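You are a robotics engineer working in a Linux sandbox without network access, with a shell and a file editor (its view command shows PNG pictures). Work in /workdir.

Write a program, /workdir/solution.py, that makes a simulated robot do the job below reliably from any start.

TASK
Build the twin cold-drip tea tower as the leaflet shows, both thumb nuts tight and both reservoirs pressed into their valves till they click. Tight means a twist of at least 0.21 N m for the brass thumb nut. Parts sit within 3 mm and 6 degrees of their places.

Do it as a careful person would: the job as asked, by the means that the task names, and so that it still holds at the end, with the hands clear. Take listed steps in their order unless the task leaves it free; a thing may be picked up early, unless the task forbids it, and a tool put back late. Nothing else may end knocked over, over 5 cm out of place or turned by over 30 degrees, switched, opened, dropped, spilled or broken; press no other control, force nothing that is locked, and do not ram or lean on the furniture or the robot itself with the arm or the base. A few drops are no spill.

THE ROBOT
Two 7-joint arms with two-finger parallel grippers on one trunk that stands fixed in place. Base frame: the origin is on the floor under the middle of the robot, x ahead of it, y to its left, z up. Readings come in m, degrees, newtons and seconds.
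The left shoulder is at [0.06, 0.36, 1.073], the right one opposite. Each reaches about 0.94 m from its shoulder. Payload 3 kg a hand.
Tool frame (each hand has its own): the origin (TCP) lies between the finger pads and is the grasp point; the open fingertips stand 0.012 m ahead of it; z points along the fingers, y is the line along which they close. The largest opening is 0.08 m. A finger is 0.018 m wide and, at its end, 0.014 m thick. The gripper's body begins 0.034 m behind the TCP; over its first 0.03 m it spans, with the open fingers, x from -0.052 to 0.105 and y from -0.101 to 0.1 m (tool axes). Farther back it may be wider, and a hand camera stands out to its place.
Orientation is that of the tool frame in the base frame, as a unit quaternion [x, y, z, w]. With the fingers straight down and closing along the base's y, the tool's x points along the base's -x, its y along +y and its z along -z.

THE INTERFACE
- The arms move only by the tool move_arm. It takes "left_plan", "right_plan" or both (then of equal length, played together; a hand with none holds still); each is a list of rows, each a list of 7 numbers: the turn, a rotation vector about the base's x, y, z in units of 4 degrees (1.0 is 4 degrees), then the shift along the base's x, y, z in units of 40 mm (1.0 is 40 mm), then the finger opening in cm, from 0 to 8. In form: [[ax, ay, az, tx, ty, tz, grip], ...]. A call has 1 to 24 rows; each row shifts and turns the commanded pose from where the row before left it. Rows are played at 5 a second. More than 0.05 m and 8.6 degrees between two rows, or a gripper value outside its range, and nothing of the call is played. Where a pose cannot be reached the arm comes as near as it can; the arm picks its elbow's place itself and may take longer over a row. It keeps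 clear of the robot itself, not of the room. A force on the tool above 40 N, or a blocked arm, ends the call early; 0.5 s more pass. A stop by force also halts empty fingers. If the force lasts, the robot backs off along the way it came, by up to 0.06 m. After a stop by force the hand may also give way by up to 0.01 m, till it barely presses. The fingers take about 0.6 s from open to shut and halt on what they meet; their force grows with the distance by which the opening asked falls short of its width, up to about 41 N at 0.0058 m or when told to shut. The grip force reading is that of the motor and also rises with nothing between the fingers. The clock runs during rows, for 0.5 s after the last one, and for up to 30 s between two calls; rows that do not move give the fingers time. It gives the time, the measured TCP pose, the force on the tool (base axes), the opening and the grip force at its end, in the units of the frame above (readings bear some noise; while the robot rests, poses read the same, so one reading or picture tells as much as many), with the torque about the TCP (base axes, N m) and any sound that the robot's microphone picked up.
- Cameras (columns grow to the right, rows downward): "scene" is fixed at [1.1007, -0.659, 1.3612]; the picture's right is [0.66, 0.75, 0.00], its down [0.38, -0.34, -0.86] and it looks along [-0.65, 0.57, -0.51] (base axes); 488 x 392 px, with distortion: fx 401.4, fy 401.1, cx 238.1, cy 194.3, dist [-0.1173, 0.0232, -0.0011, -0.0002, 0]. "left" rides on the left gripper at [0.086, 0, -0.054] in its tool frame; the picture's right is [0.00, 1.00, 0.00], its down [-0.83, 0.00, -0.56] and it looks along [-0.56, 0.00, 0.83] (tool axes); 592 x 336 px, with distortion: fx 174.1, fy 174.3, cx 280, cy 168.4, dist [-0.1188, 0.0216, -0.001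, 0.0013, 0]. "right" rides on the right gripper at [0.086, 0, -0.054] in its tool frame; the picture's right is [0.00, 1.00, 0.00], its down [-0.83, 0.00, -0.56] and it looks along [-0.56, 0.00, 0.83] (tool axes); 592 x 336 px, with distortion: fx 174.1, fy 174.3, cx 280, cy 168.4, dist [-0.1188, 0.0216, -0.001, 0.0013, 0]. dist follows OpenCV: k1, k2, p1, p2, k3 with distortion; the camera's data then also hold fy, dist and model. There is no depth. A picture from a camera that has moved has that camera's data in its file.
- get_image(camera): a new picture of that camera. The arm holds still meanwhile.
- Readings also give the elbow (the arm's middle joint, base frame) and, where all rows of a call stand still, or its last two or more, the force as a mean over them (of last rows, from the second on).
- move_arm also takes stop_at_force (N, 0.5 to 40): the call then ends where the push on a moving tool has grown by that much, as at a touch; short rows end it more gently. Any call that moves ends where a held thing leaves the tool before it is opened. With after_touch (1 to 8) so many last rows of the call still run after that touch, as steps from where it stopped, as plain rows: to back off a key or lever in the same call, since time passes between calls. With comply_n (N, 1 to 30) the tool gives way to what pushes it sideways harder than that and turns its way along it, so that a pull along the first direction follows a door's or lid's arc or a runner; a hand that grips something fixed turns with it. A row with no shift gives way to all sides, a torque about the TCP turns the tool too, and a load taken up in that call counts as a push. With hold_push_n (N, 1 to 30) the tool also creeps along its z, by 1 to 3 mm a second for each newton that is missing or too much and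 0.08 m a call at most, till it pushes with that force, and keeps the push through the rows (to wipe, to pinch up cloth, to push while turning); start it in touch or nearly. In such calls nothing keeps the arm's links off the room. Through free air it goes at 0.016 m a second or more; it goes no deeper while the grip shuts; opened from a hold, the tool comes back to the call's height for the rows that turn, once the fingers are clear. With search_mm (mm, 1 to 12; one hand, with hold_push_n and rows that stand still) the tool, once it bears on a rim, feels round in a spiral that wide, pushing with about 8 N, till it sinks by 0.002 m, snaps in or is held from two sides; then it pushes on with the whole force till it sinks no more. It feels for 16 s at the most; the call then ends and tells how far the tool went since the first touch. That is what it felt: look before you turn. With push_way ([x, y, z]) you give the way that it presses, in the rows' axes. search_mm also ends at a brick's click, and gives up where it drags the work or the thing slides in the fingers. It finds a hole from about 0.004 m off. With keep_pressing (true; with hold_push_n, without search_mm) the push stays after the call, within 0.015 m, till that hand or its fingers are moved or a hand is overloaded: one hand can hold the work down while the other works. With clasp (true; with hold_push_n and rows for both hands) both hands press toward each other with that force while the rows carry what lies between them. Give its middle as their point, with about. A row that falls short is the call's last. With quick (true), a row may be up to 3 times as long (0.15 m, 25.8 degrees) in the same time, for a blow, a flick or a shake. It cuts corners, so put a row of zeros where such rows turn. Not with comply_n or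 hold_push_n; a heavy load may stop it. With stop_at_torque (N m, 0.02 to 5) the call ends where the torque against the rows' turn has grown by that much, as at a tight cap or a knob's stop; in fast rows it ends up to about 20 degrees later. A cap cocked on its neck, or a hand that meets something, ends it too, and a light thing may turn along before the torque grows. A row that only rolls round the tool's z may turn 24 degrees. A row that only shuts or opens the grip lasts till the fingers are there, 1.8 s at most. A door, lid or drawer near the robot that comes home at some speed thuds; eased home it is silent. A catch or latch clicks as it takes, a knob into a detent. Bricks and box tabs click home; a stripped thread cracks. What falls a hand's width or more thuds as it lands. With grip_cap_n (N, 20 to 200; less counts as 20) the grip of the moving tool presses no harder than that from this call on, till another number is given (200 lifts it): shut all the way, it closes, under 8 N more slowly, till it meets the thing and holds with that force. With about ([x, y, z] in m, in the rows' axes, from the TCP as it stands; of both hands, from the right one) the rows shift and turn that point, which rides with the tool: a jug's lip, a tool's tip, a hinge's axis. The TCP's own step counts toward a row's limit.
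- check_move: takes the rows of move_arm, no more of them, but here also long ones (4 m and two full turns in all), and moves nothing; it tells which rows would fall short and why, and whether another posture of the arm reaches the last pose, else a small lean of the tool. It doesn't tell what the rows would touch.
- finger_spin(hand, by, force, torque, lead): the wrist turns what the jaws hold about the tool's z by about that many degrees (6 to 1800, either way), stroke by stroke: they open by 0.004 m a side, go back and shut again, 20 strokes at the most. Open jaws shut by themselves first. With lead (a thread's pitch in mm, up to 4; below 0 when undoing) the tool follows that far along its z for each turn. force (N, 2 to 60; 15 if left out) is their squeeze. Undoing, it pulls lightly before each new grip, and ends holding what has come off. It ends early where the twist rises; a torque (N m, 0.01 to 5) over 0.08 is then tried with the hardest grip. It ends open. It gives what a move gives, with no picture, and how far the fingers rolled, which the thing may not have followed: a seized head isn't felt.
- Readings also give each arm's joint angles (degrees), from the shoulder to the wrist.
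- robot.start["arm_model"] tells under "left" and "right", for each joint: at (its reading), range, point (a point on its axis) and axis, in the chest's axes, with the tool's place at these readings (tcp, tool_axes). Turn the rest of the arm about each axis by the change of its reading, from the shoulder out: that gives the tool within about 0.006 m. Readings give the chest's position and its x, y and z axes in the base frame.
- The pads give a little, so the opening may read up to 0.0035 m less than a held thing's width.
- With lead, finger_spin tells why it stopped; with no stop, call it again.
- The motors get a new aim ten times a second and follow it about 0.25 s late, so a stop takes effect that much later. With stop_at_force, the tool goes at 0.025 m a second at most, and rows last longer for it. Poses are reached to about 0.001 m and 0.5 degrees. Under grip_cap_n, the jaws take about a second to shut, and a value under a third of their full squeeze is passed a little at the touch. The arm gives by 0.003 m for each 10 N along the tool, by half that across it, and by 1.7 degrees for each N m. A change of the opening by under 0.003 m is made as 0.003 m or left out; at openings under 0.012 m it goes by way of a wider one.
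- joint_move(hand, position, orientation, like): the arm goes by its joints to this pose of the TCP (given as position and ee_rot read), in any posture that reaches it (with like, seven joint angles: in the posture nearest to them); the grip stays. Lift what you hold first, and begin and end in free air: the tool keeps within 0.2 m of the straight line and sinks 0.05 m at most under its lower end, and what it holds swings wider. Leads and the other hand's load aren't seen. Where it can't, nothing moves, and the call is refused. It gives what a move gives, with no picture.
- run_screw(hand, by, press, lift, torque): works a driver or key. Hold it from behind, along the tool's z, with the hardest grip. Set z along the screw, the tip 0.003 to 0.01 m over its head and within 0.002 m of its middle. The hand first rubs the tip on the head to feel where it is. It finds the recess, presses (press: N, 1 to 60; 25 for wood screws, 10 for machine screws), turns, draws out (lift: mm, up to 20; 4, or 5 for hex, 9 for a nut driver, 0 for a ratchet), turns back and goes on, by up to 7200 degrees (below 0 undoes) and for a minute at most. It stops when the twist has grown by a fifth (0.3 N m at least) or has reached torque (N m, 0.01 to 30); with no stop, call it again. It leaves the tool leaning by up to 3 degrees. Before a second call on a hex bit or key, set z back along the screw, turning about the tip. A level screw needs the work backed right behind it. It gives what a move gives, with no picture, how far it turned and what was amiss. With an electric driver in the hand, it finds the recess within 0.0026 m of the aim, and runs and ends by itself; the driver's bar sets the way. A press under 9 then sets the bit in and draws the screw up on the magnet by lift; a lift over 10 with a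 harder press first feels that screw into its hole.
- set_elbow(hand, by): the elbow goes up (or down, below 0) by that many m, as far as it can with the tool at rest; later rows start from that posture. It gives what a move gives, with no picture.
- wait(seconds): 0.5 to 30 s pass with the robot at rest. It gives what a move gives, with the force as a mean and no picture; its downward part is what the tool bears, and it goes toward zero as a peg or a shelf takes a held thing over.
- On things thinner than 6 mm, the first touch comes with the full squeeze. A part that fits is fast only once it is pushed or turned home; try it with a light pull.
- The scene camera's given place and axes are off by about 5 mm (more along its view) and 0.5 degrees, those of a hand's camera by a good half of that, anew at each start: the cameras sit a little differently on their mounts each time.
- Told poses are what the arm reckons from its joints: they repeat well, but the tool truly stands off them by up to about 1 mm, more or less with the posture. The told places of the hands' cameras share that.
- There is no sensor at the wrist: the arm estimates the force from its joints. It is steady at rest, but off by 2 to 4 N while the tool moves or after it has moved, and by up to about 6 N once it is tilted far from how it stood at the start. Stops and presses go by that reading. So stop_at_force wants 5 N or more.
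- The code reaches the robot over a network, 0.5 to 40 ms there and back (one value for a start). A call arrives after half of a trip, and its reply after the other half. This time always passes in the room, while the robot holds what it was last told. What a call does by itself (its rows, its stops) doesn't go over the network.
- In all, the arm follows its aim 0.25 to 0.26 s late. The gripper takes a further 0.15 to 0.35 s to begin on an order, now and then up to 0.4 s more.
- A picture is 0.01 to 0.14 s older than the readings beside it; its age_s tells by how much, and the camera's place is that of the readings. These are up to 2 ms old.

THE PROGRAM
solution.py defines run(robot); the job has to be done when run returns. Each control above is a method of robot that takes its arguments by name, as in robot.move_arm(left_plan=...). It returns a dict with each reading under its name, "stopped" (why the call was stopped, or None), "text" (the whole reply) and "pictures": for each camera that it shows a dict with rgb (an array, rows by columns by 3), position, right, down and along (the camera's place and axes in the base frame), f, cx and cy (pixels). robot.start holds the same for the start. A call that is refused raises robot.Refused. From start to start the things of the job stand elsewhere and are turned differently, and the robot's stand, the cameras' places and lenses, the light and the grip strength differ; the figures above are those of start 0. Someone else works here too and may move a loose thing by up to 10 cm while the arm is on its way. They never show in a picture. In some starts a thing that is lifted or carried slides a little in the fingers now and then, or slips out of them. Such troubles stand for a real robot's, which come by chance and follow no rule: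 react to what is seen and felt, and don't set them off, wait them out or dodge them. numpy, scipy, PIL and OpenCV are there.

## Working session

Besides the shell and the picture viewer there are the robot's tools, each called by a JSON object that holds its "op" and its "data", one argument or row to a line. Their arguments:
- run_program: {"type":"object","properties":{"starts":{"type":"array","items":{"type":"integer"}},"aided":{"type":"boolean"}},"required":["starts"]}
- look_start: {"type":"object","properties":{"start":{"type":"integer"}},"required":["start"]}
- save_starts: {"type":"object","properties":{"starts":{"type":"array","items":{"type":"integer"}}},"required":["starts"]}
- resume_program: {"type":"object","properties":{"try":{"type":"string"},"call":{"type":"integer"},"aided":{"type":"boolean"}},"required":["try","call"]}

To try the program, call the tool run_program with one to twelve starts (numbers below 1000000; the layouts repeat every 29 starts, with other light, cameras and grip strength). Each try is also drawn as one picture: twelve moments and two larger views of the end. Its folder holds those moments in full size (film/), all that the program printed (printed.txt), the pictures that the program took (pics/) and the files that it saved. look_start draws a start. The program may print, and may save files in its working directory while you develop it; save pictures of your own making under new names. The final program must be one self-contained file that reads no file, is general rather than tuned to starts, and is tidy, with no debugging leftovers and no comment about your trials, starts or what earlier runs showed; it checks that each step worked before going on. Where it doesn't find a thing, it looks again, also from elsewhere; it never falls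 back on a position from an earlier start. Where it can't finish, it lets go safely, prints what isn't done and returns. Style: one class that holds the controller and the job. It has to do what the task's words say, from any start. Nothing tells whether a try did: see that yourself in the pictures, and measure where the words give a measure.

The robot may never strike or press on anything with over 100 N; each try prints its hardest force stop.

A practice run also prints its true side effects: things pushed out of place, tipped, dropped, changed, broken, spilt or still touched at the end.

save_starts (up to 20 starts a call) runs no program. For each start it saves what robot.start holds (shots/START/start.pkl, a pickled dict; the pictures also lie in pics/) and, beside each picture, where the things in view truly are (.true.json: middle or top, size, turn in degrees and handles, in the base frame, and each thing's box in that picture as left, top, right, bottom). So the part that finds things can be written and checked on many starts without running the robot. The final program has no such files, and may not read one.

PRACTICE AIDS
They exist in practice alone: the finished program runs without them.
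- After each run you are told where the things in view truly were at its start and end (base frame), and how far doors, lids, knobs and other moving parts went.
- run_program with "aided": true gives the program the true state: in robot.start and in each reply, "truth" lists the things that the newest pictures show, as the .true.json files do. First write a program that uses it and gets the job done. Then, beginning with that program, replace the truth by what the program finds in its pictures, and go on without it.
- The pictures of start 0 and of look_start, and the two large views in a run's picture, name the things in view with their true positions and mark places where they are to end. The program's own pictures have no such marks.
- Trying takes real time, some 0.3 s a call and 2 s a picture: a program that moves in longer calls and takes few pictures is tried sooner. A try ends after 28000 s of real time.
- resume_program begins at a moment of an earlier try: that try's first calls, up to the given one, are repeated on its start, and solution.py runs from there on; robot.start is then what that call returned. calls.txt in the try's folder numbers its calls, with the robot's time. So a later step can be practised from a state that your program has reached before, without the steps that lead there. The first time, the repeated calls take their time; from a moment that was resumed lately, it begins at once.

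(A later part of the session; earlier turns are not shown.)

{"op": "resume_program", "data": {
  "try": "029_start65",
  "call": 262,
  "aided": true
}}

```text
start 65: the program ran to its end; ended at 667 s after 162 calls; force stops 1, the hardest at 40 N; side effects: none; picture: runs/032_start65/film.png
truly, at the start (base frame, m): tower base middle [0.518, -0.054, 0.865], turned -3.0 degrees; tower shelf middle [0.848, 0.095, 0.747], turned -113.0 degrees; glass beaker middle [0.316, -0.196, 0.773], turned -139.0 degrees; amber brew glass middle [0.513, 0.057, 0.791], turned -6.0 degrees; white filter middle [0.496, -0.186, 0.772], turned 173.0 degrees; brass spacer middle [0.693, -0.016, 0.786], turned 8.0 degrees; black drip valve middle [0.423, 0.066, 0.77], turned -6.0 degrees; wooden lid middle [0.324, 0.067, 0.754], turned 38.0 degrees; tower shelf middle [0.576, 0.253, 0.759], turned -3.0 degrees; glass beaker middle [0.788, -0.094, 0.773], turned 87.0 degrees; amber brew glass middle [0.615, 0.065, 0.791], turned -4.0 degrees; white filter middle [0.651, -0.206, 0.772], turned -53.0 degrees; brass spacer middle [0.741, -0.023, 0.786], turned -15.0 degrees; black drip valve middle [0.704, 0.058, 0.77], turned -4.0 degrees; wooden lid middle [0.384, 0.189, 0.754], turned 1.0 degrees; brass thumb nut middle [0.804, -0.19, 0.748], turned 30.0 degrees
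truly, at the end (base frame, m): tower base middle [0.518, -0.054, 0.865], turned -3.0 degrees; tower shelf middle [0.848, 0.095, 0.747], turned -113.0 degrees; glass beaker middle [0.476, -0.052, 0.794], turned -159.0 degrees; amber brew glass middle [0.56, -0.056, 0.882], turned -68.0 degrees; white filter middle [0.496, -0.186, 0.772], turned 173.0 degrees; brass spacer middle [0.693, -0.016, 0.786], turned 8.0 degrees; black drip valve middle [0.429, 0.092, 0.77], turned -21.0 degrees; wooden lid middle [0.324, 0.067, 0.754], turned 38.0 degrees; tower shelf middle [0.518, -0.054, 0.859], turned -3.0 degrees; glass beaker middle [0.56, -0.055, 0.794], turned 83.0 degrees; amber brew glass middle [0.476, -0.052, 0.882], turned 3.0 degrees; white filter middle [0.651, -0.206, 0.772], turned -53.0 degrees; brass spacer middle [0.741, -0.023, 0.786], turned -15.0 degrees; black drip valve middle [0.704, 0.058, 0.77], turned -4.0 degrees; wooden lid middle [0.384, 0.189, 0.754], turned 1.0 degrees; brass thumb nut middle [0.804, -0.19, 0.748], turned 30.0 degrees
 [ 0.04 -0.03  0.  ] q0.76 n322
     is_there     #396 p [511.7  56.7 832.8] d [0.  0.2 0.2] [ 0.03 -0.   -0.  ] q0.84 n221
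   lower #398 855.6->825.6 at 825.2  F [-1.4, 0.6, 1.6] M [-0.07, -0.22, 0.36] w73.8
     is_there     #399 p [511.4  56.6 832.4] d [-0.3  0.  -0.2] [-0.    0.02 -0.  ] q0.80 n240
   fingers 0.0 -> 52.5 gf 33.5
     grip         #401 p [ 0.4  0.6 -6.8] d [-0.1  0.6  0.2] [ 0.07 -0.02 -0.  ] q0.71 n161
   lower #402 825.6->860.6 at 860.5  F [-0.3, -1.0, -2.0] M [0.13, -0.19, -0.04] w52.5
 FIT #402 brew glass 0.042
     check_grip   #405 p [ 0.3  0.6 -6.8] d [-0.  0. -0.] [ 0.   -0.02 -0.  ] q0.76 n160
     check_grip   #405 p [ 0.2  0.6 -6.7] d [-0.2  0.   0.1] [ 0.   -0.24  0.  ] q0.78 n167
   grip #405 [ 0.4  0.6 -6.8] tilt 0.2 w52.5 true-belief [ 0.9 -0.9  0.4] tilt 0
     find_tower   #405 p [517.9 -55.2 765.5] d [-0.2  0.1 -0.5] [ 0.    0.01 -0.08] q0.90 n341
     aim          #405 p [517.7 -55.1 866.6] d [-0.2  0.1  0.1] [-0.    0.01  0.15] q0.93 n162
   untwist #407 left [21.9, 17.9, 20.8, 91.7, -6.5, 71.4, -96.0] -> [34.9, 17.0, 5.7, 91.6, -1.5, 71.2, -99.0] [0.196, 0.2553, 1.351]
     check_grip   #409 p [ 0.4  0.6 -6.8] d [-0.  0.  0.] [-0.01 -0.    0.  ] q0.75 n159
     check_grip   #409 p [ 0.3  0.6 -6.7] d [-0.   0.1  0. ] [-0.02 -0.01  0.  ] q0.75 n157
   grip #409 [ 0.4  0.6 -6.8] tilt 0.1 w52.5 true-belief [ 0.9 -0.3 -0. ] tilt 0
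     aim          #409 p [517.9 -55.2 866.7] d [-0.  -0.1  0.2] [-0.    0.    0.15] q0.93 n299
     check_grip   #411 p [ 0.3  0.6 -6.8] d [-0.  0.  0.] [-0.01 -0.01  0.  ] q0.77 n162
     check_grip   #411 p [ 0.2  0.6 -6.7] d [-0.1  0.   0.1] [-0.03 -0.08  0.  ] q0.77 n165
   grip #411 [ 0.4  0.6 -6.8] tilt 0.1 w52.5 true-belief [ 1.1 -1.1 -0.1] tilt 0
     aim          #411 p [517.9 -55.3 867. ] d [ 0.  -0.1  0.5] [-0.01 -0.02  0.14] q0.92 n420
   home 916.2
   lower #414 945.2->921.2 at 920.8  F [-1.5, 0.2, -1.4] M [0.06, -0.27, 0.33] w52.5
   lower #415 921.2->904.2 at 916.6 TOUCH F [-1.2, 0.6, -0.5] M [-0.11, -0.24, 0.3] w52.5
   fingers 64.0 -> 63.6 gf 0.0
     inspect      #419 p [559.8 -57.  923.2] d [-0.   0.1  0.2] [ 0.01  0.   -0.  ] q0.72 n171
Not done: a filter is not fitted; a filter is not fitted; a spacer is not fitted; a spacer is not fitted; a shelf is not fitted; a nut is not fitted; a nut is not fitted; a valve is not fitted; a valve is not fitted; a reservoir is not fitted; a reservoir is not fitted; a lid is not fitted; a lid is not fitted.
END #424 t667 real703 filled 5
```

```bash
cd /workdir; grep -v 'check_grip\|is_there\|mount\|find_tower\|aim ' runs/032_start65/printed.txt | cut -c1-180 | head -50
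```

```text
TAKE #262 t388 real0 brew glass left [513.  57. 831.] tilt 0 along 0 aside 0 roll 0 yaws -62 -40 gap 20.0 
     approach.locate #266 p [513.1  56.7 831.5] d [ 0.3 -0.   0.2] [ 0.01 -0.01 -0.  ] q0.68 n106
     approach.locate #268 p [512.9  56.9 832.3] d [-0.2  0.2  0.8] [0.02 0.02 0.  ] q0.76 n329
   lower #270 855.3->825.3 at 825.4  F [-0.6, 1.5, -0.3] M [-0.07, -0.27, 0.29] w74.5
   fingers 0.0 -> 53.6 gf 33.5
     grip         #273 p [ 0.4  0.5 -6.7] d [ 0.2  0.5 -0.3] [-0.17  0.19 -0.  ] q0.86 n198
   lower #274 825.8->831.8 at 831.4  F [-0.3, 0.8, -1.9] M [-0.07, -0.17, 0.03] w53.6
   fingers 0.0 -> 53.6 gf 33.6
Setback: the left arm's move ended early (the held thing left the tool)
   lower #276 831.8->861.8 at 862.0  F [0.1, -1.5, -1.6] M [0.17, -0.15, 0.08] w53.6
   grip #280 [ 0.4  0.5 -6.7] tilt 0.3 w53.6 true-belief [0.8 0.4 0.5] tilt 0
   home 825.6
   lower #283 858.6->834.6 at 833.8  F [-1.5, 1.2, -0.9] M [-0.23, -0.12, 0.26] w53.6
   lower #284 834.6->813.6 at 826.2 TOUCH F [0.2, 0.6, 0.1] M [-0.06, -0.02, 0.2] w53.6
   fingers 64.0 -> 63.6 gf 0.0
SURVEY #306 tower [518.  -55.1 766. ] -2.63 lid(384,188|0.79) lid(324,66|0.81) rese(300,-90|0.69) rese(708,-107|0.59) valv(704,58|0.89) valv(423,66|0.82) nut(568,-193|0.92) nut(804
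TAKE #306 t435 real117 brew glass left [513.  57. 832.] tilt 0 along 0 aside 0 roll 0 yaws -86 -40 gap 22.3 
   untwist #308 right [-35.4, -28.4, 21.1, 129.1, 10.2, 77.7, -18.9] -> [-17.0, -26.3, 6.1, 129.1, 2.7, 77.0, -12.1] [-0.0008, -0.3319, 1.3929]
   untwist #311 left [4.4, 12.8, 22.2, 106.9, -5.5, 61.5, -28.8] -> [23.5, 12.3, 1.9, 106.5, -0.3, 61.5, -31.9] [0.1939, 0.299, 1.3641]
     approach.locate #314 p [513.1  56.3 832. ] d [ 0.1 -0.4  0. ] [-0.   -0.01 -0.  ] q0.66 n102
     approach.locate #316 p [513.4  56.5 832.2] d [0.3 0.2 0.2] [ 0.02 -0.02  0.  ] q0.74 n316
   lower #318 855.2->825.2 at 825.7  F [-1.1, 1.9, -0.7] M [-0.24, -0.2, 0.33] w73.4
   fingers 0.0 -> 52.9 gf 33.0
     grip         #321 p [ 0.1  0.6 -6.6] d [-0.3  0.6 -0. ] [ 0.05 -0.01  0.  ] q0.72 n170
   lower #322 825.6->860.6 at 860.3  F [-1.3, 1.2, -1.2] M [-0.13, -0.23, 0.08] w51.7
 FIT #322 brew glass 0.042
  !TRUTH #326 brew glass [0.61, -0.097, 1.05] tilt 1 off 16
   !SLID #326 [-6.   0.7 -9.6] tilt 12.1 w51.7 true-belief [-0.9 -0.  19.8] tilt 1
  !TRUTH #329 brew glass [0.564, -0.061, 0.914] tilt 12 off 20
   grip #329 [-6.   0.7 -9.6] tilt 0.3 w51.7 true-belief [-1.3 -0.2 19.8] tilt 12
  !TRUTH #331 brew glass [0.565, -0.061, 0.908] tilt 11 off 20
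   grip #331 [-6.   0.7 -9.6] tilt 1.0 w51.7 true-belief [-0.6  0.2 19.6] tilt 11
   #332 move_arm: stopped in row 4 (left hand): the force on the tool passed its limit at 40 N (the readings are from after the stop); the commanded pose is now the measured one
Setback: the left arm's move ended early (stopped in row 4 (left hand): the force on the tool passed its limit at 40 N (the readings are from after the stop); the commanded pose is
   lower #333 953.3->983.3 at 982.6  F [-1.0, -0.3, -1.8] M [0.07, -0.16, 0.22] w51.9
  !TRUTH #337 brew glass [0.516, 0.052, 0.828] tilt 11 off 15
   grip #337 [-6.   0.7 -9.6] tilt 0.1 w51.9 true-belief [-0.4 -1.2 15.2] tilt 11
   home 821.6
   lower #339 854.6->830.6 at 861.6 TOUCH F [-1.3, -0.4, 1.6] M [0.01, -0.18, 0.19] w51.7
  !TRUTH #340 brew glass [0.513, 0.052, 0.817] tilt 11 off 15
   #341 move_arm: the left tool went since the first touch: [-0.0036, -0.0011, -0.0164] | stopped in row 2 (left hand): it sank and bears again, or is held from two sides; the comm
  !TRUTH #342 brew glass [0.51, 0.052, 0.8] tilt 11 off 15
   !SLID #342 [-9.9  0.8 -8.7] tilt 4.8 w51.7 true-belief [-0.  -0.7 14.6] tilt 11
   lower #344 845.7->821.7 at 845.9 TOUCH F [-0.1, 2.6, 1.0] M [0.0, -0.23, 0.19] w51.7
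  !TRUTH #345 brew glass [0.51, 0.054, 0.802] tilt 16 off 15
   #346 move_arm: the left tool went since the first touch: [0.0004, -0.0014, -0.0028]
   grip #347 [-9.9  0.8 -8.7] tilt 0.2 w51.7 true-belief [ 3.2 -1.2 14.7] tilt 11
   lower #349 843.9->819.9 at 843.1 TOUCH F [0.3, 1.6, 1.3] M [-0.05, -0.04, 0.16] w51.7
   #351 move_arm: the left tool went since the first touch: [0.0006, -0.0007, -0.0044]
  !TRUTH #352 brew glass [0.51, 0.059, 0.792] tilt 3 off 17
```

```bash
cd /workdir; ls; wc -l src/*.py; cat build.py
```

```text
an.py
build.py
data.py
ed.py
ex_back.py
ex_drag.py
ex_topple.py
fit0.py
fk.py
lib0.py
off.py
pics
pr.sh
runs
shots
solution.py
src
src_v1
src_v2
src_v3
src_v4
src_v5
src_v6
src_v7
start0
t_12.py
t_blk.py
t_c2.py
t_cal.py
t_col.py
t_det.py
t_e2.py
t_elb.py
t_fall.py
t_ff.py
t_grip.py
t_hand.py
t_lay.py
t_leaf.py
t_map.py
t_opt.py
t_plan.py
t_shelf.py
t_slide.py
t_sur.py
truth.py
v
vw.py
   298 src/a_head.py
   537 src/b_move.py
   262 src/c_see.py
   607 src/d_job.py
   123 src/z_dev.py
  1827 total
import sys,glob,zlib,base64
src=open('/workdir/src/a_head.py').read()+''.join(open(f).read() for f in sorted(glob.glob('/workdir/src/[b-y]_*.py')))
if sys.argv[1:2]==['final']:
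    src=src.rstrip()+'\n\n\ndef run(robot):\n    TeaTower(robot).build()\n'
else:
    st=[a for a in sys.argv[1:] if a.endswith('.pkl')];ex=[a for a in sys.argv[1:] if a.endswith('.py')]
    src+='\nSTOP=99;SKIP=0\n'+''.join(a+'\n' for a in sys.argv[1:] if '=' in a)
    src+='\nSTATE=%r\n'%(base64.b64encode(zlib.compress(open(st[0],'rb').read())) if st else None)+open('/workdir/src/z_dev.py').read()+''.join(open(e).read() for e in ex)
compile(src,'s','exec');open('/workdir/solution.py','w').write(src)
```

```bash
cd /workdir; cat src/a_head.py src/b_move.py
```

```text
"""Builds the twin cold-drip tea tower with two arms and their hand cameras.

Parts are found by colour, located by fitting their outlines to the pictures, taken with a grasp that
keeps the arm clear of everything else, and lowered into place under a force guard.
Lengths are in metres, angles in degrees; a part's own frame has its origin in the middle of its top.
"""
from itertools import product
from types import SimpleNamespace as Record

import cv2
import numpy as np
from scipy.spatial.transform import Rotation

TABLE = 0.74
BASE_TOP = 0.766
ROD_TOP = 0.99
ROD_STEP = 0.974  # where the threaded studs widen into the rods
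ROD_X = 0.112
SEAT_X = 0.042
ELBOW_Y = 0.385  # the wall stands close beside the left shoulder
SAFE_GAP = 0.003
TIGHT_GAP = 0.001
TWIST = 0.3  # N m; well above the 0.21 asked for, since the reading is noisy
LEAST_TWIST = 0.24
PITCH = 1.25  # mm
PLAIN = 0.5  # a part is plainly seen when this share of its outline lies on edges
MAX_SETBACKS = 8  # in a row, with no part fitted in between
IN_HOLDERS = ("brew glass", "valve", "reservoir")
VESSELS = ("beaker", "brew glass", "reservoir")
HANDS = ("left", "right")
PARKED = {"left": np.array([0.47, 0.37, 1.18]), "right": np.array([0.47, -0.43, 1.18])}
UP = np.array([0.0, 0.0, 1.0])
FINGERS_DOWN = np.diag([-1.0, 1.0, -1.0])
CAMERA_AXES = Rotation.from_euler("xyz", [-34.24, 0, 90], degrees=True).as_matrix()
CAMERA_PLACE = np.array([0.0859, 0.0, -0.0543])

# Spheres that cover the wrist and the forearm: outward, back along the forearm, sideways, radius.
LINKS = np.array([(0, 0, -0.012, 0.058), (0, 0, 0.04, 0.058), (0, 0, 0.082, 0.06), (0.045, 0, 0, 0.057),
                  (0, 0.05, 0.085, 0.055), (0, 0.1, 0.075, 0.052), (0, 0.15, 0.05, 0.055)]
                 + [(0, back, 0, 0.063) for back in np.arange(0.08, 0.4, 0.04)])

# Mean and spread of log brightness, log red/green and log blue/green, all relative to the table.
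COLOURS = {
    "table": ((-0.08, 0.01, 0.0), (0.26, 0.045, 0.055)),
    "wood": ((0.18, -0.085, 0.115), (0.15, 0.035, 0.045)),
    "amber": ((-0.36, 0.09, -0.1), (0.16, 0.06, 0.09)),
    "black": ((-1.2, -0.23, 0.42), (0.35, 0.08, 0.10)),
    "grey": ((-0.1, -0.24, 0.42), (0.22, 0.05, 0.06)),
    "white": ((0.38, -0.235, 0.39), (0.14, 0.05, 0.07)),
    "glass": ((-0.11, -0.11, 0.245), (0.13, 0.04, 0.06)),
    "gold": ((0.1, -0.05, -0.29), (0.4, 0.09, 0.10)),
    "bronze": ((-0.6, 0.24, -0.58), (0.22, 0.09, 0.18)),
    "blue": ((-0.6, -0.4, 0.85), (0.35, 0.25, 0.22)),
}


# Outline elements. shade is +1 where the part is brighter than what lies beyond the edge, -1 where darker.
def ring(z, r, x=0.0, half="all", shade=0):
    return Record(form="ring", at=np.array([x, 0, z]), r=r, half=half, shade=shade)


def flanks(z0, z1, r, x=0.0, shade=0):
    return Record(form="flanks", at=np.array([x, 0, z0]), height=z1 - z0, r=r, shade=shade)


def frame(hx, y0, y1, z0, z1, shade=0):
    corners = np.array([[-hx, y0, z0], [hx, y0, z0], [hx, y1, z1], [-hx, y1, z1]])
    at = corners.mean(0)
    return [Record(form="line", at=at, a=corners[i - 1] - at, b=corners[i] - at, shade=shade) for i in range(4)]


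def tucked(element, steepest):
    """An element under an overhang, which shows only to sight lines flatter than this slope."""
    return Record(**vars(element), steepest=steepest)


def moved(outline, x, z):
    return [Record(**{**vars(element), "at": element.at + (x, 0, z)}) for element in outline]


# Colour probes: the share of these points at height z that has (or, if not wanted, lacks) the colours.
def disc(colours, z, r0, r1, wanted=True):
    points = np.mgrid[-r1:r1 + 1e-6:0.001, -r1:r1 + 1e-6:0.001].reshape(2, -1).T
    radius = np.hypot(*points.T)
    return Record(colours=colours, z=z, points=points[(radius >= r0) & (radius <= r1)], wanted=wanted)


def strip(colours, z, x0, x1, y0, y1, wanted=True):
    points = np.mgrid[x0:x1:0.001, y0:y1:0.001].reshape(2, -1).T
    return Record(colours=colours, z=z, points=points, wanted=wanted)


def board(hx, hy):
    return [strip("wood", -0.002, -hx + 0.004, hx - 0.004, -hy + 0.003, hy - 0.003),
            strip("wood", -0.002, -hx, hx, hy + 0.004, hy + 0.012, False),
            strip("wood", -0.002, -hx, hx, -hy - 0.012, -hy - 0.004, False),
            strip("wood", -0.002, hx + 0.004, hx + 0.014, -hy, hy, False),
            strip("wood", -0.002, -hx - 0.014, -hx - 0.004, -hy, hy, False)]


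SHEET = 0.307 * np.array([np.sin(np.radians(30)), np.cos(np.radians(30))])

# top: height of a part's top as it is laid out; width and depth: where the fingers take it;
# room: half length and radius of the place that it takes up; solids: (radius, depth of top, depth of bottom).
KINDS = {
    "base": Record(
        top=BASE_TOP, yaws=range(-88, 92, 4), probes=board(0.135, 0.055),
        outline=frame(0.135, -0.055, 0.055, 0, 0, 1) + [
            element for side in (-1, 1) for element in (
                flanks(0.005, 0.08, 0.0086, side * ROD_X), flanks(0.095, 0.219, 0.004, side * ROD_X),
                ring(0, 0.0293, side * SEAT_X, "near"))]),
    "leaflet": Record(
        top=TABLE, yaws=range(-12, 13, 2),
        probes=[strip("white grey", 0, -0.205, 0.205, 0.001, 0.007),
                strip("white grey", 0, -0.205, 0.205, -0.01, -0.002, False)] + [
                    strip("white grey", 0.05, x - 0.006, x + 0.006, 0.02, 0.036, abs(x) < 0.212)
                    for x in (-0.222, -0.204, 0.204, 0.222)],
        outline=frame(0.212, 0.0025, SHEET[0], 0.0043, SHEET[1], 1)),
    "beaker": Record(
        top=0.806, width=0.056, depth=0.01, room=(0.0, 0.04),
        probes=[disc("glass white", -0.045, 0, 0.02), disc("glass white", -0.064, 0, 0.024)],
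        solids=[(0.028, 0, 0.066)],
        outline=[ring(0, 0.028), ring(0, 0.0255), flanks(-0.062, -0.004, 0.028), ring(-0.066, 0.028, half="near")]),
    "shelf": Record(
        top=0.767, width=0.052, depth=0.003, yaws=range(-88, 92, 4), room=(0.1, 0.03),
        probes=board(0.13, 0.026), solids=[(0.0, 0, 0.015)],
        outline=frame(0.13, -0.026, 0.026, 0, 0) + [
            ring(0, r, side * x) for side in (-1, 1) for x, r in ((SEAT_X, 0.0119), (ROD_X, 0.0046))]),
    "brew glass": Record(
        top=0.832, width=0.054, depth=0.01,
        probes=[disc("amber bronze", -0.012, 0, 0.02), disc("amber bronze", -0.04, 0, 0.02),
                disc("grey", -0.055, 0.024, 0.04)],
        solids=[(0.027, 0, 0.055), (0.011, 0.055, 0.082)],
        outline=[ring(0, 0.027), ring(0, 0.0242), flanks(-0.052, -0.004, 0.0265), ring(-0.055, 0.026, half="near")]),
    "filter": Record(
        top=0.804, width=0.012, depth=0.001,
        probes=[disc("white", -0.061, 0.005, 0.019), disc("white", -0.061, 0.027, 0.033, False)],
        solids=[(0.006, 0, 0.014), (0.002, 0.014, 0.061), (0.0225, 0.061, 0.064)],
        outline=[ring(-0.061, 0.0225, half="far", shade=1), ring(-0.063, 0.0225, half="near", shade=1),
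                 ring(0, 0.006, half="far"), flanks(-0.013, -0.002, 0.006), ring(-0.014, 0.006, half="near")]),
    "spacer": Record(
        top=0.832, width=0.0174, depth=0.001, room=(0.0, 0.018),
        probes=[disc("bronze", -0.075, 0, 0.005), disc("bronze", -0.045, 0, 0.005),
                disc("bronze gold", -0.015, 0, 0.005), disc("bronze", 0.03, 0, 0.005, False)],
        solids=[(0.0087, 0, 0.092)],
        outline=[ring(0, 0.0087), ring(0, 0.0047, shade=-1), flanks(-0.09, -0.003, 0.0087),
                 ring(-0.092, 0.0087, half="near")]),
    "nut": Record(
        top=0.757, width=0.029, depth=0.004,
        probes=[disc("gold", 0, 0.006, 0.013), disc("gold", 0, 0.019, 0.025, False)],
        solids=[(0.015, 0, 0.011), (0.009, 0.011, 0.017)],
        outline=[ring(0, 0.0145), ring(0, 0.004, shade=-1), ring(-0.011, 0.0145, half="near"),
                 tucked(ring(-0.017, 0.009, half="near"), 0.5), tucked(flanks(-0.017, -0.013, 0.009), 0.3)]),
    "valve": Record(
        top=0.792, width=0.034, depth=0.004,
        probes=[disc("black", 0, 0, 0.015), disc("black", 0, 0.022, 0.028, False)],
        solids=[(0.017, 0, 0.015), (0.011, 0.015, 0.043)],
        outline=[ring(0, 0.017, half="far"), ring(0, 0.007, shade=-1), flanks(-0.014, -0.001, 0.017),
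                 ring(-0.015, 0.017, half="near")]),
    "reservoir": Record(
        top=0.824, width=0.056, depth=0.012,
        probes=[disc("blue", -0.012, 0, 0.022), disc("blue", -0.05, 0, 0.022)],
        solids=[(0.028, 0, 0.067), (0.0065, 0.067, 0.081)],
        outline=[ring(0, 0.028), ring(0, 0.0252), flanks(-0.063, -0.004, 0.0275), ring(-0.067, 0.027, half="near")]),
    "lid": Record(
        top=0.768, width=0.015, depth=0.003,
        probes=[disc("wood", -0.014, 0.012, 0.026), disc("wood", -0.014, 0.034, 0.04, False),
                disc("gold bronze", -0.004, 0, 0.006)],
        solids=[(0.0075, 0, 0.014), (0.029, 0.014, 0.02), (0.024, 0.02, 0.028)],
        outline=[ring(-0.014, 0.029), ring(-0.02, 0.029, half="near"), ring(0, 0.0075, half="far"),
                 flanks(-0.013, -0.002, 0.0075), ring(-0.014, 0.0075, half="near")]),
}

# How the parts that can fall over come to lie: the lean of their axis, the height of their origin, their colours.
FALLEN = {"beaker": (90, 0.028, "grey white glass"), "brew glass": (90, 0.027, "amber bronze"),
          "filter": (106, 0.0058, "white grey glass"), "spacer": (90, 0.0087, "bronze gold"),
          "valve": (67, 0.0218, "black"), "reservoir": (90, 0.028, "blue")}


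def turn(vector):
    """The rotation matrix of a rotation vector in radians."""
    return cv2.Rodrigues(np.asarray(vector, float))[0]


def placed(position, yaw=0.0, lean=0.0):
    """A pose that is upright, or whose top leans toward the heading yaw."""
    return Record(p=np.array(position, float), R=turn(UP * np.radians(yaw)) @ turn([0, np.radians(lean), 0]))


def carried(tool, grip):
    """The pose of a part in the room, given its pose in the tool's frame."""
    return Record(p=tool.p + tool.R @ grip.p, R=tool.R @ grip.R)


def heading(pose):
    return np.degrees(np.arctan2(-pose.R[0, 1], pose.R[1, 1]))


def lean_toward(pose, yaw):
    return np.degrees(np.arctan2(pose.R[:2, 2] @ (np.cos(np.radians(yaw)), np.sin(np.radians(yaw))), pose.R[2, 2]))


def fallen(pose):
    return pose.R[2, 2] < 0.7


def on_rests(shelf):
    """Whether a loose shelf lies on its rests rather than flat on the table."""
    return shelf.pose.p[2] > KINDS["shelf"].top - 0.006


def settled(pose):
    """A fitted pose made exactly upright or, for a fallen part, rid of any turn about its own axis."""
    if not fallen(pose):
        return placed(pose.p, heading(pose))
    yaw = np.degrees(np.arctan2(pose.R[1, 2], pose.R[0, 2]))
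    return placed(pose.p, yaw, lean_toward(pose, yaw))


def outline_of(kind, pose):
    """A part's outline as seen from above, which for a fallen one is from its side."""
    if not fallen(pose):
        return KINDS[kind].outline
    sides = [[flanks(-bottom, -top, r), ring(-top, r, half="top"), ring(-bottom, r, half="bottom")]
             for r, top, bottom in KINDS[kind].solids]
    if kind in VESSELS:
        sides[0] = KINDS[kind].outline
    return sum(sides, [])


def attitude(angles):
    """The tool's axes for a yaw, a tilt about the closing line and a roll, all from fingers down."""
    return Rotation.from_euler("ZYX", angles, degrees=True).as_matrix() @ FINGERS_DOWN


def angles_of(axes, near_yaw):
    yaw, tilt, roll = Rotation.from_matrix(axes @ FINGERS_DOWN).as_euler("ZYX", degrees=True)
    return np.array([near_yaw + (yaw - near_yaw + 180) % 360 - 180, tilt, roll])


def pad_reach(tilt):
    """How far below its middle a finger's square pad reaches at this tilt."""
    return 0.009 * (abs(np.cos(np.radians(tilt))) + abs(np.sin(np.radians(tilt))))


def shifts(x, y, z, step, turns=((0, 0, 0),), lever=(0, 0, 0)):
    """A grid of shifts that reaches this far to either side, each with every one of the turns (rotation vectors).

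    The turns are about a pivot, from which lever leads to the part's origin.
    """
    ranges = [np.arange(-round(r / step), round(r / step) + 1) * step for r in (x, y, z)]
    grid = np.stack(np.meshgrid(*ranges, [0], [0], [0]), -1).reshape(-1, 6)
    return np.vstack([grid + np.r_[turn(vector) @ lever - lever, vector] for vector in np.radians(turns)])


def column(centre, top, radius=0.0, half=(0.0, 0.0), yaw=0.0, bottom=0.0, slope=0.0):
    """An upright box with rounded corners, which also serves as a cylinder; its top may rise along its y."""
    return [centre[0], centre[1], np.cos(np.radians(yaw)), np.sin(np.radians(yaw)), *half, radius, top, bottom, slope]


def distances(points, columns, hollow_below=False):
    """Signed distance of each point from each column; unless hollow_below, they reach down to the floor."""
    cx, cy, c, s, hx, hy, radius, top, bottom, slope = np.array(columns, np.float32).T
    x, y, z = np.moveaxis(points.astype(np.float32), -1, 0)[..., None]
    across = c * (y - cy) - s * (x - cx)
    u, v = np.abs(c * (x - cx) + s * (y - cy)) - hx, np.abs(across) - hy
    side = np.hypot(np.maximum(u, 0), np.maximum(v, 0)) + np.minimum(np.maximum(u, v), 0) - radius
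    high = (z - top - slope * across) / np.hypot(1, slope)
    if hollow_below:
        high = np.maximum(high, bottom - z)
    return np.hypot(np.maximum(side, 0), np.maximum(high, 0)) + np.minimum(np.maximum(side, high), 0)


def beads(xs, ys, zs, radius):
    """Spheres (x, y, z, radius) on a grid."""
    return np.stack(np.meshgrid(xs, ys, zs, [radius]), -1).reshape(-1, 4)


# Seats on the tower in the leaflet's order: the part, its places along the tower, the height of its top when
# home, how far above that it meets its hole or rod, how far above it comes to rest, and what it is lined up with.
STEPS = [
    ("beaker", (-SEAT_X, SEAT_X), 0.827, 0.005, 0.0, "base"),
    ("shelf", (0.0,), 0.8665, 0.139, 0.0, "rods"),
    ("brew glass", (-SEAT_X, SEAT_X), 0.923, 0.026, 0.0, "shelf"),
    ("filter", (-SEAT_X, SEAT_X), 0.936, 0.051, 0.0, "brew glass"),
    ("spacer", (-ROD_X, ROD_X), 0.959, 0.124, 0.0, "rod"),
    ("shelf", (0.0,), 0.9735, 0.032, 0.0, "rods"),
    ("nut", (-ROD_X, ROD_X), 0.9905, 0.017, 0.009, "rod"),
    ("valve", (-SEAT_X, SEAT_X), 0.9885, 0.028, 0.0, "shelf"),
    ("reservoir", (-SEAT_X, SEAT_X), 1.0555, 0.014, 0.001, "valve"),
    ("lid", (-SEAT_X, SEAT_X), 1.0755, 0.008, 0.0, "reservoir"),
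]


class Setback(Exception):
    """A step did not work; the message says what was seen or felt."""


class TeaTower:
    def __init__(self, robot):
        self.robot = robot
        self.reading = robot.start
        self.arms = {hand: self.make_arm(hand, side) for hand, side in zip(HANDS, (1, -1))}
        self.tower = None
        self.leaflet = None
        self.loose = []
        self.holders = []
        self.holes = []
        self.work_area = None
        self.misses = []
        self.bumps = []
        self.heard = []
        self.sweeps = 0
        self.seats = [Record(kind=kind, step=step, x=x, top=top, entry=entry, short=short, guide=guide,
< truncated lines 315-591 >
...rossing = PARKED[HANDS[arm.hand == "left"]] - position
        skew = abs(wrist.forearm @ wrist.left)
        if (wrist.stretch > 0.714 or wrist.forearm @ wrist.out < -0.3 or skew > 0.35 or not -200 <= spin <= 110
                or np.hypot(*crossing[:2]) < 0.3 or -arm.side * crossing[1] < 0.16
                or np.hypot(*(wrist.centre - arm.shoulder)[:2]) < 0.225):
            return np.inf, -np.inf
        raised = self.wrist(arm, np.r_[position[:2], 1.12], axes)
        if raised.elbow[1] > ELBOW_Y or raised.forearm @ raised.out < -0.4:
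            return np.inf, -np.inf
        gaps = self.gaps(arm, position, axes, opening, obstacles, own)
        cost = (np.maximum(0.02 - gaps, 0) ** 2 / 0.02 + 8 * np.maximum(0.004 - gaps, 0)).sum()
        cost += 15 * max(0, wrist.stretch - 0.68) ** 2 + 0.02 * skew
        cost += 3e-5 * max(0, abs(spin + 46) - 100) + 1e-3 * max(0, abs(spin + 46) - 142)
        cost += 0.05 * sum(bump.hand == arm.hand and np.hypot(*(bump.p - position)[:2]) < 0.025
                           and np.abs(bump.angles - angles).max() < 20 for bump in self.bumps)
        return cost, gaps.min()

    @staticmethod
    def tool_pose(kind, pose, grasp, yaw, taking=False):
        """Where the tool stands to hold the part in this pose; only to take it, it may stand aside."""
        lean = lean_toward(pose, yaw)
        angles = np.array([yaw, grasp.tilt + lean, grasp.roll])
        depth = grasp.depth - pad_reach(grasp.tilt) + pad_reach(0)
        pad = pose.p + placed(UP, yaw, lean).R @ [grasp.along, taking * grasp.aside, -depth]
        dip = pad_reach(angles[1]) + (grasp.opening / 2 + 0.014) * abs(np.sin(np.radians(grasp.roll)))
        pad[2] = max(pad[2], TABLE + 0.001 + dip)
        return pad - 0.003 * attitude(angles)[:, 2], angles

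    def best_yaw(self, arm, kind, pose, grasp, obstacles, taking):
        """The least strained way to stand at a part with this grasp, as (cost, clearance, yaw)."""
        def attempt(yaw):
            cost, gap = self.strain(arm, *self.tool_pose(kind, pose, grasp, yaw, taking), opening, obstacles, own)
            return cost + 1e-5 * abs(yaw - bearing), gap, yaw

        opening, own = grasp.opening if taking else KINDS[kind].width + 0.01, self.solids_of(kind, pose)
        bearing = np.degrees(np.arctan2(*(pose.p - arm.shoulder)[1::-1]))
        is_round = kind != "shelf" and not fallen(pose)
        yaws = bearing + np.arange(-216, 217, 12) if is_round else heading(pose) + np.arange(-360, 361, 180)
        yaws = [yaw for yaw in yaws
                if abs(arm.side * (yaw - bearing) + 46) < 175 and abs(grasp.tilt + lean_toward(pose, yaw)) < 65]
        best = min(map(attempt, yaws), default=(np.inf, -np.inf, 0.0))
        if is_round and best[0] < np.inf:
            best = min(best, *map(attempt, best[2] + np.array([-8, -4, 4, 8])))
        return best

    @staticmethod
    def grasps(part, fine):
        """The ways to hold a part, the plainest first; fine adds steps between them and shallower grips."""
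        model, shelf = KINDS[part.kind], part.kind == "shelf"
        if fallen(part.pose):
            lean, found = lean_toward(part.pose, heading(part.pose)), []
            for tilt in (*range(28, 64, 5), *range(70, 150, 10)):
                for depth in (0.005, 0.011) if tilt < 65 else (0.008, model.solids[0][2] / 2):
                    lack = TABLE + 0.002 + pad_reach(lean - tilt) - part.pose.p[2] + depth * part.pose.R[2, 2]
                    found += [Record(tilt=side * tilt, along=side * max(lack, 0), aside=0.0, roll=0, depth=depth,
                                     opening=min(0.08, model.width + 0.02), cost=2e-4 * abs(tilt - lean) - depth / 2)
                              for side in (-1, 1)]
            return sorted(found, key=lambda grasp: grasp.cost)
        tilts = range(-20, 31, 5 if fine else 10) if shelf else range(-52, 53, 4) if fine else range(-40, 41, 8)
        alongs = np.arange(-0.045, 0.05, 0.01) if shelf else (-0.004, 0.0, 0.004) if fine else (0.0,)
        depths = (model.depth, 0.003) if fine and model.depth > 0.005 else (model.depth,)
        dodges = [(0.0, 0)] + [(side * aside, -side * roll) for side in (-1, 1) if shelf
                               for aside, roll in ((0, 4), (0.005, 4), (0.005, 8), (0.011, 8), (0.011, 12))
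                               if roll <= 4 or on_rests(part)]
        found = [Record(tilt=tilt, along=along, aside=aside, roll=roll, depth=depth,
                        opening=min(0.08, model.width + (0.012 + 2 * abs(aside) if shelf else 0.02)),
                        cost=5e-4 * abs(tilt) + 0.15 * abs(along) + 0.5 * abs(aside) + 1.5e-3 * abs(roll) - depth)
                 for tilt in tilts for along in alongs for depth in depths for aside, roll in dodges]
        return sorted(found, key=lambda grasp: grasp.cost)

    def plan(self, parts, goals, fine=False, grasps=None):
        """Chooses which of the parts goes to which goal pose, with which arm and grasp; gap is the least clearance."""
        kind, best = parts[0].kind, Record(cost=np.inf, gap=-np.inf)
        for part in parts:
            obstacles, puts = np.float32(self.obstacles(part)), {}
            for grasp in grasps or self.grasps(part, fine):
                for arm in self.arms.values():
                    cost = grasp.cost + 0.002 * arm.parked
                    if cost >= best.cost:
                        continue
                    take = self.best_yaw(arm, kind, part.pose, grasp, obstacles, True)
                    if cost + take[0] >= best.cost:
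                        continue
                    key = (arm.hand, grasp.tilt, grasp.along, grasp.roll, grasp.depth)
                    if key not in puts:
                        puts[key] = min(self.best_yaw(arm, kind, goal, grasp, obstacles, False) + (number,)
                                        for number, goal in enumerate(goals))
                    put = puts[key]
                    if cost + take[0] + put[0] < best.cost:
                        best = Record(cost=cost + take[0] + put[0], gap=min(take[1], put[1]), part=part, arm=arm,
                                      grasp=grasp, take_yaw=take[2], put_yaw=put[2], goal=put[3], spot=None,
                                      dragged=False)
        if best.gap < TIGHT_GAP and not (fine or grasps or fallen(parts[0].pose)):
            return self.plan(parts, goals, True)
        return best

    def polish(self, plan, goals):
        """Varies the grasp of a tight plan a little, for more clearance."""
        if not -0.01 < plan.gap < SAFE_GAP or fallen(plan.part.pose):
            return plan
        grasp, rolls = plan.grasp, (0, -2, 2) if plan.part.kind == "shelf" else (0,)
        return self.plan([plan.part], goals, grasps=[
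            Record(**{**vars(grasp), "tilt": grasp.tilt + tilt, "roll": grasp.roll + roll,
                      "depth": max(0.0, grasp.depth - lift), "cost": lift})
            for lift in (0.0, 0.003) for tilt in (0, -2, 2, -4, 4) for roll in rolls])

    def outlook(self, part):
        """The clearance with which the part can be fitted when its turn comes."""
        loose, seats = self.loose, self.seats
        step = min(seat.step for seat in seats if seat.kind == part.kind and not seat.filled)
        later = {seat.kind for seat in seats if seat.step > step}
        self.loose = [other for other in loose if other.kind in later]
        self.seats = [Record(**{**vars(seat), "filled": seat.filled or seat.step < step}) for seat in seats]
        plan = self.plan([part], [self.seat_pose(seat) for seat in seats if seat.step == step])
        self.loose, self.seats = loose, seats
        return plan.gap

    def room_to_take(self, part, without=None):
        """The best clearance with which the part can be taken now, if the part without were gone."""
        obstacles = np.float32(self.obstacles(part, without))
        return max(self.best_yaw(arm, part.kind, part.pose, grasp, obstacles, True)[1]
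                   for grasp in self.grasps(part, True) for arm in self.arms.values())

    def clearings(self, part):
        """Roomy places on the table, the roomiest first."""
        grid = np.mgrid[0.3:0.86:0.02, -0.24:0.3:0.02, TABLE:TABLE + 1].T.reshape(-1, 3)
        inside = [cv2.pointPolygonTest(self.work_area, (x, y), True) >= -0.01 for x, y, _ in grid]
        ends = np.linspace(-0.11, 0.11, 5) if part.kind == "shelf" else [0.0]
        room = np.min([distances(grid + [x, 0, 0.001], self.obstacles(part)).min(1) for x in ends], 0)
        places = []
        for cell in np.argsort(-room):
            if inside[cell] and room[cell] > 0.045 and all(np.linalg.norm(grid[cell] - p) > 0.06 for p in places):
                places.append(grid[cell])
        return places[:10]

    def free_spots(self, part):
        """Where the part can be stood: a roomy place on the table, or an empty holder that takes its neck."""
        solids = KINDS[part.kind].solids
        if part.kind not in IN_HOLDERS:
            return [placed(place + solids[-1][2] * UP) for place in self.clearings(part)[:6]]
        return [placed(hole.p + solids[0][2] * UP) for hole in self.holes if hole.radius >= solids[1][0]
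                and all(np.hypot(*(other.pose.p - hole.p)[:2]) > 0.05 for other in self.loose)]

    def neighbours(self, part, reach):
        return [other for other in self.loose if np.hypot(*(other.pose.p - part.pose.p)[:2]) < reach]

    def plan_detour(self, part, sake):
        """A plan that moves the part to a spot where it is easy to take and in nobody's way, or None.

        The part sake is the one that needs the room.
        """
        home = part.pose
        for spot in self.free_spots(part) if part.detours < 2 else []:
            plan = self.plan([part], [spot])
            part.pose = plan.spot = spot
            good = (plan.gap > TIGHT_GAP and (sake is part or self.room_to_take(sake) > TIGHT_GAP)
                    and all(self.outlook(other) > TIGHT_GAP for other in self.neighbours(part, 0.13)))
            part.pose = home
            if good:
                return plan
        return None

    def plan_righting(self, part):
        """A plan that stands a fallen part up, or that first lays it where there is room to do so, or None."""
        spots = self.free_spots(part)
        plan = self.plan([part], spots) if spots else None
        if plan and plan.gap > TIGHT_GAP:
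            plan.spot = spots[plan.goal]
            return plan
        (lean, height, _), length = FALLEN[part.kind], KINDS[part.kind].solids[-1][2]
        beds = [placed(place + placed(UP, yaw).R @ (length / 2, 0, height), yaw, lean)
                for place in self.clearings(part) for yaw in range(0, 360, 20)]
        moves = [self.plan([part], [bed]) for bed in beds]
        beds, moves = ([item for item, move in zip(items, moves) if move.gap > TIGHT_GAP] for items in (beds, moves))
        if not beds:
            return None
        spots += [self.seat_pose(seat) for seat in self.open_seats() if seat.kind == part.kind]
        loose, self.loose = self.loose, [other for other in self.loose if other is not part]
        backward = self.plan([Record(kind=part.kind, pose=spot) for spot in spots], beds,
                             grasps=self.grasps(Record(kind=part.kind, pose=beds[0]), True))
        self.loose = loose
        if backward.gap < SAFE_GAP:
            return None
        moves[backward.goal].spot = beds[backward.goal]
        return moves[backward.goal]

    def plan_drag(self, part):
        """A plan that draws a shelf sideways along the table to where it can be taken, or None."""
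        home, obstacles = part.pose, np.float32(self.obstacles(part))
        for length, tilt, quarter, arm in product((0.06, 0.045, 0.03), (-22, 22), (-90, 90), self.arms.values()):
            hook = Record(tilt=tilt, along=0.0, aside=0.0, roll=0, depth=-0.005, opening=2 * SEAT_X - 0.014)
            yaw = (heading(home) + quarter + 180) % 360 - 180
            spot = placed(home.p + np.sign(tilt) * length * placed(UP, yaw).R[:, 0], heading(home))
            gap = min(self.strain(arm, *self.tool_pose("shelf", pose, hook, yaw), hook.opening, obstacles, [])[1]
                      for pose in (home, spot))
            swept = beads(np.linspace(-0.13, 0.13, 27), np.linspace(-0.026, 0.026, 5), [-0.013], 0)[:, :3] @ home.R.T
            room = distances(swept + np.linspace(home.p, spot.p, 4)[:, None], obstacles).min()
            part.pose = spot
            good = min(gap, room) > SAFE_GAP / 2 and self.room_to_take(part) > SAFE_GAP
            part.pose = home
            if good:
                return Record(gap=gap, part=part, arm=arm, grasp=hook, take_yaw=yaw, spot=spot, dragged=True)
        return None

    def plan_relief(self, part):
        """A plan that brings the part out of its tight place or moves a neighbour out of the way, or None."""
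        if fallen(part.pose):
            plan = self.plan_righting(part) if part.detours < 4 else None
            if plan:
                return plan
        if self.room_to_take(part) > TIGHT_GAP:
            return None if part.kind in IN_HOLDERS or fallen(part.pose) else self.plan_detour(part, part)
        for other in self.neighbours(part, 0.16):
            if other is not part and self.room_to_take(part, other) > SAFE_GAP:
                detour = self.plan_detour(other, part)
                if detour:
                    return detour
        return self.plan_drag(part) if part.kind == "shelf" and not on_rests(part) and part.detours < 3 else None

    def open_seats(self):
        """The empty seats of the first step that is not complete."""
        step = min((seat.step for seat in self.seats if not seat.filled), default=None)
        return [seat for seat in self.seats if seat.step == step and not seat.filled]

    def next_plan(self, seats):
        """What to take next: a part for one of these seats, or first one that must come out of a tight place."""
        parts = [part for part in self.loose if part.kind == seats[0].kind]
        if not parts:
            raise Setback(f"no {seats[0].kind} was found")
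        goals = [self.seat_pose(seat) for seat in seats]
        plan = self.polish(self.plan(parts, goals), goals)
        awkward = parts if plan.gap < TIGHT_GAP else []
        for part in self.loose:
            if part.kind not in IN_HOLDERS + ("shelf", seats[0].kind) and part.weighed < seats[0].step:
                awkward = awkward + [part] * int(self.outlook(part) < TIGHT_GAP)
                part.weighed = seats[0].step if awkward and awkward[-1] is part else len(STEPS)
        for part in awkward:
            relief = self.plan_relief(part)
            if relief:
                for other in awkward:
                    other.weighed = -1
                return relief
        if plan.gap < -0.002:
            raise Setback(f"no {seats[0].kind} can be reached")
        return plan
```

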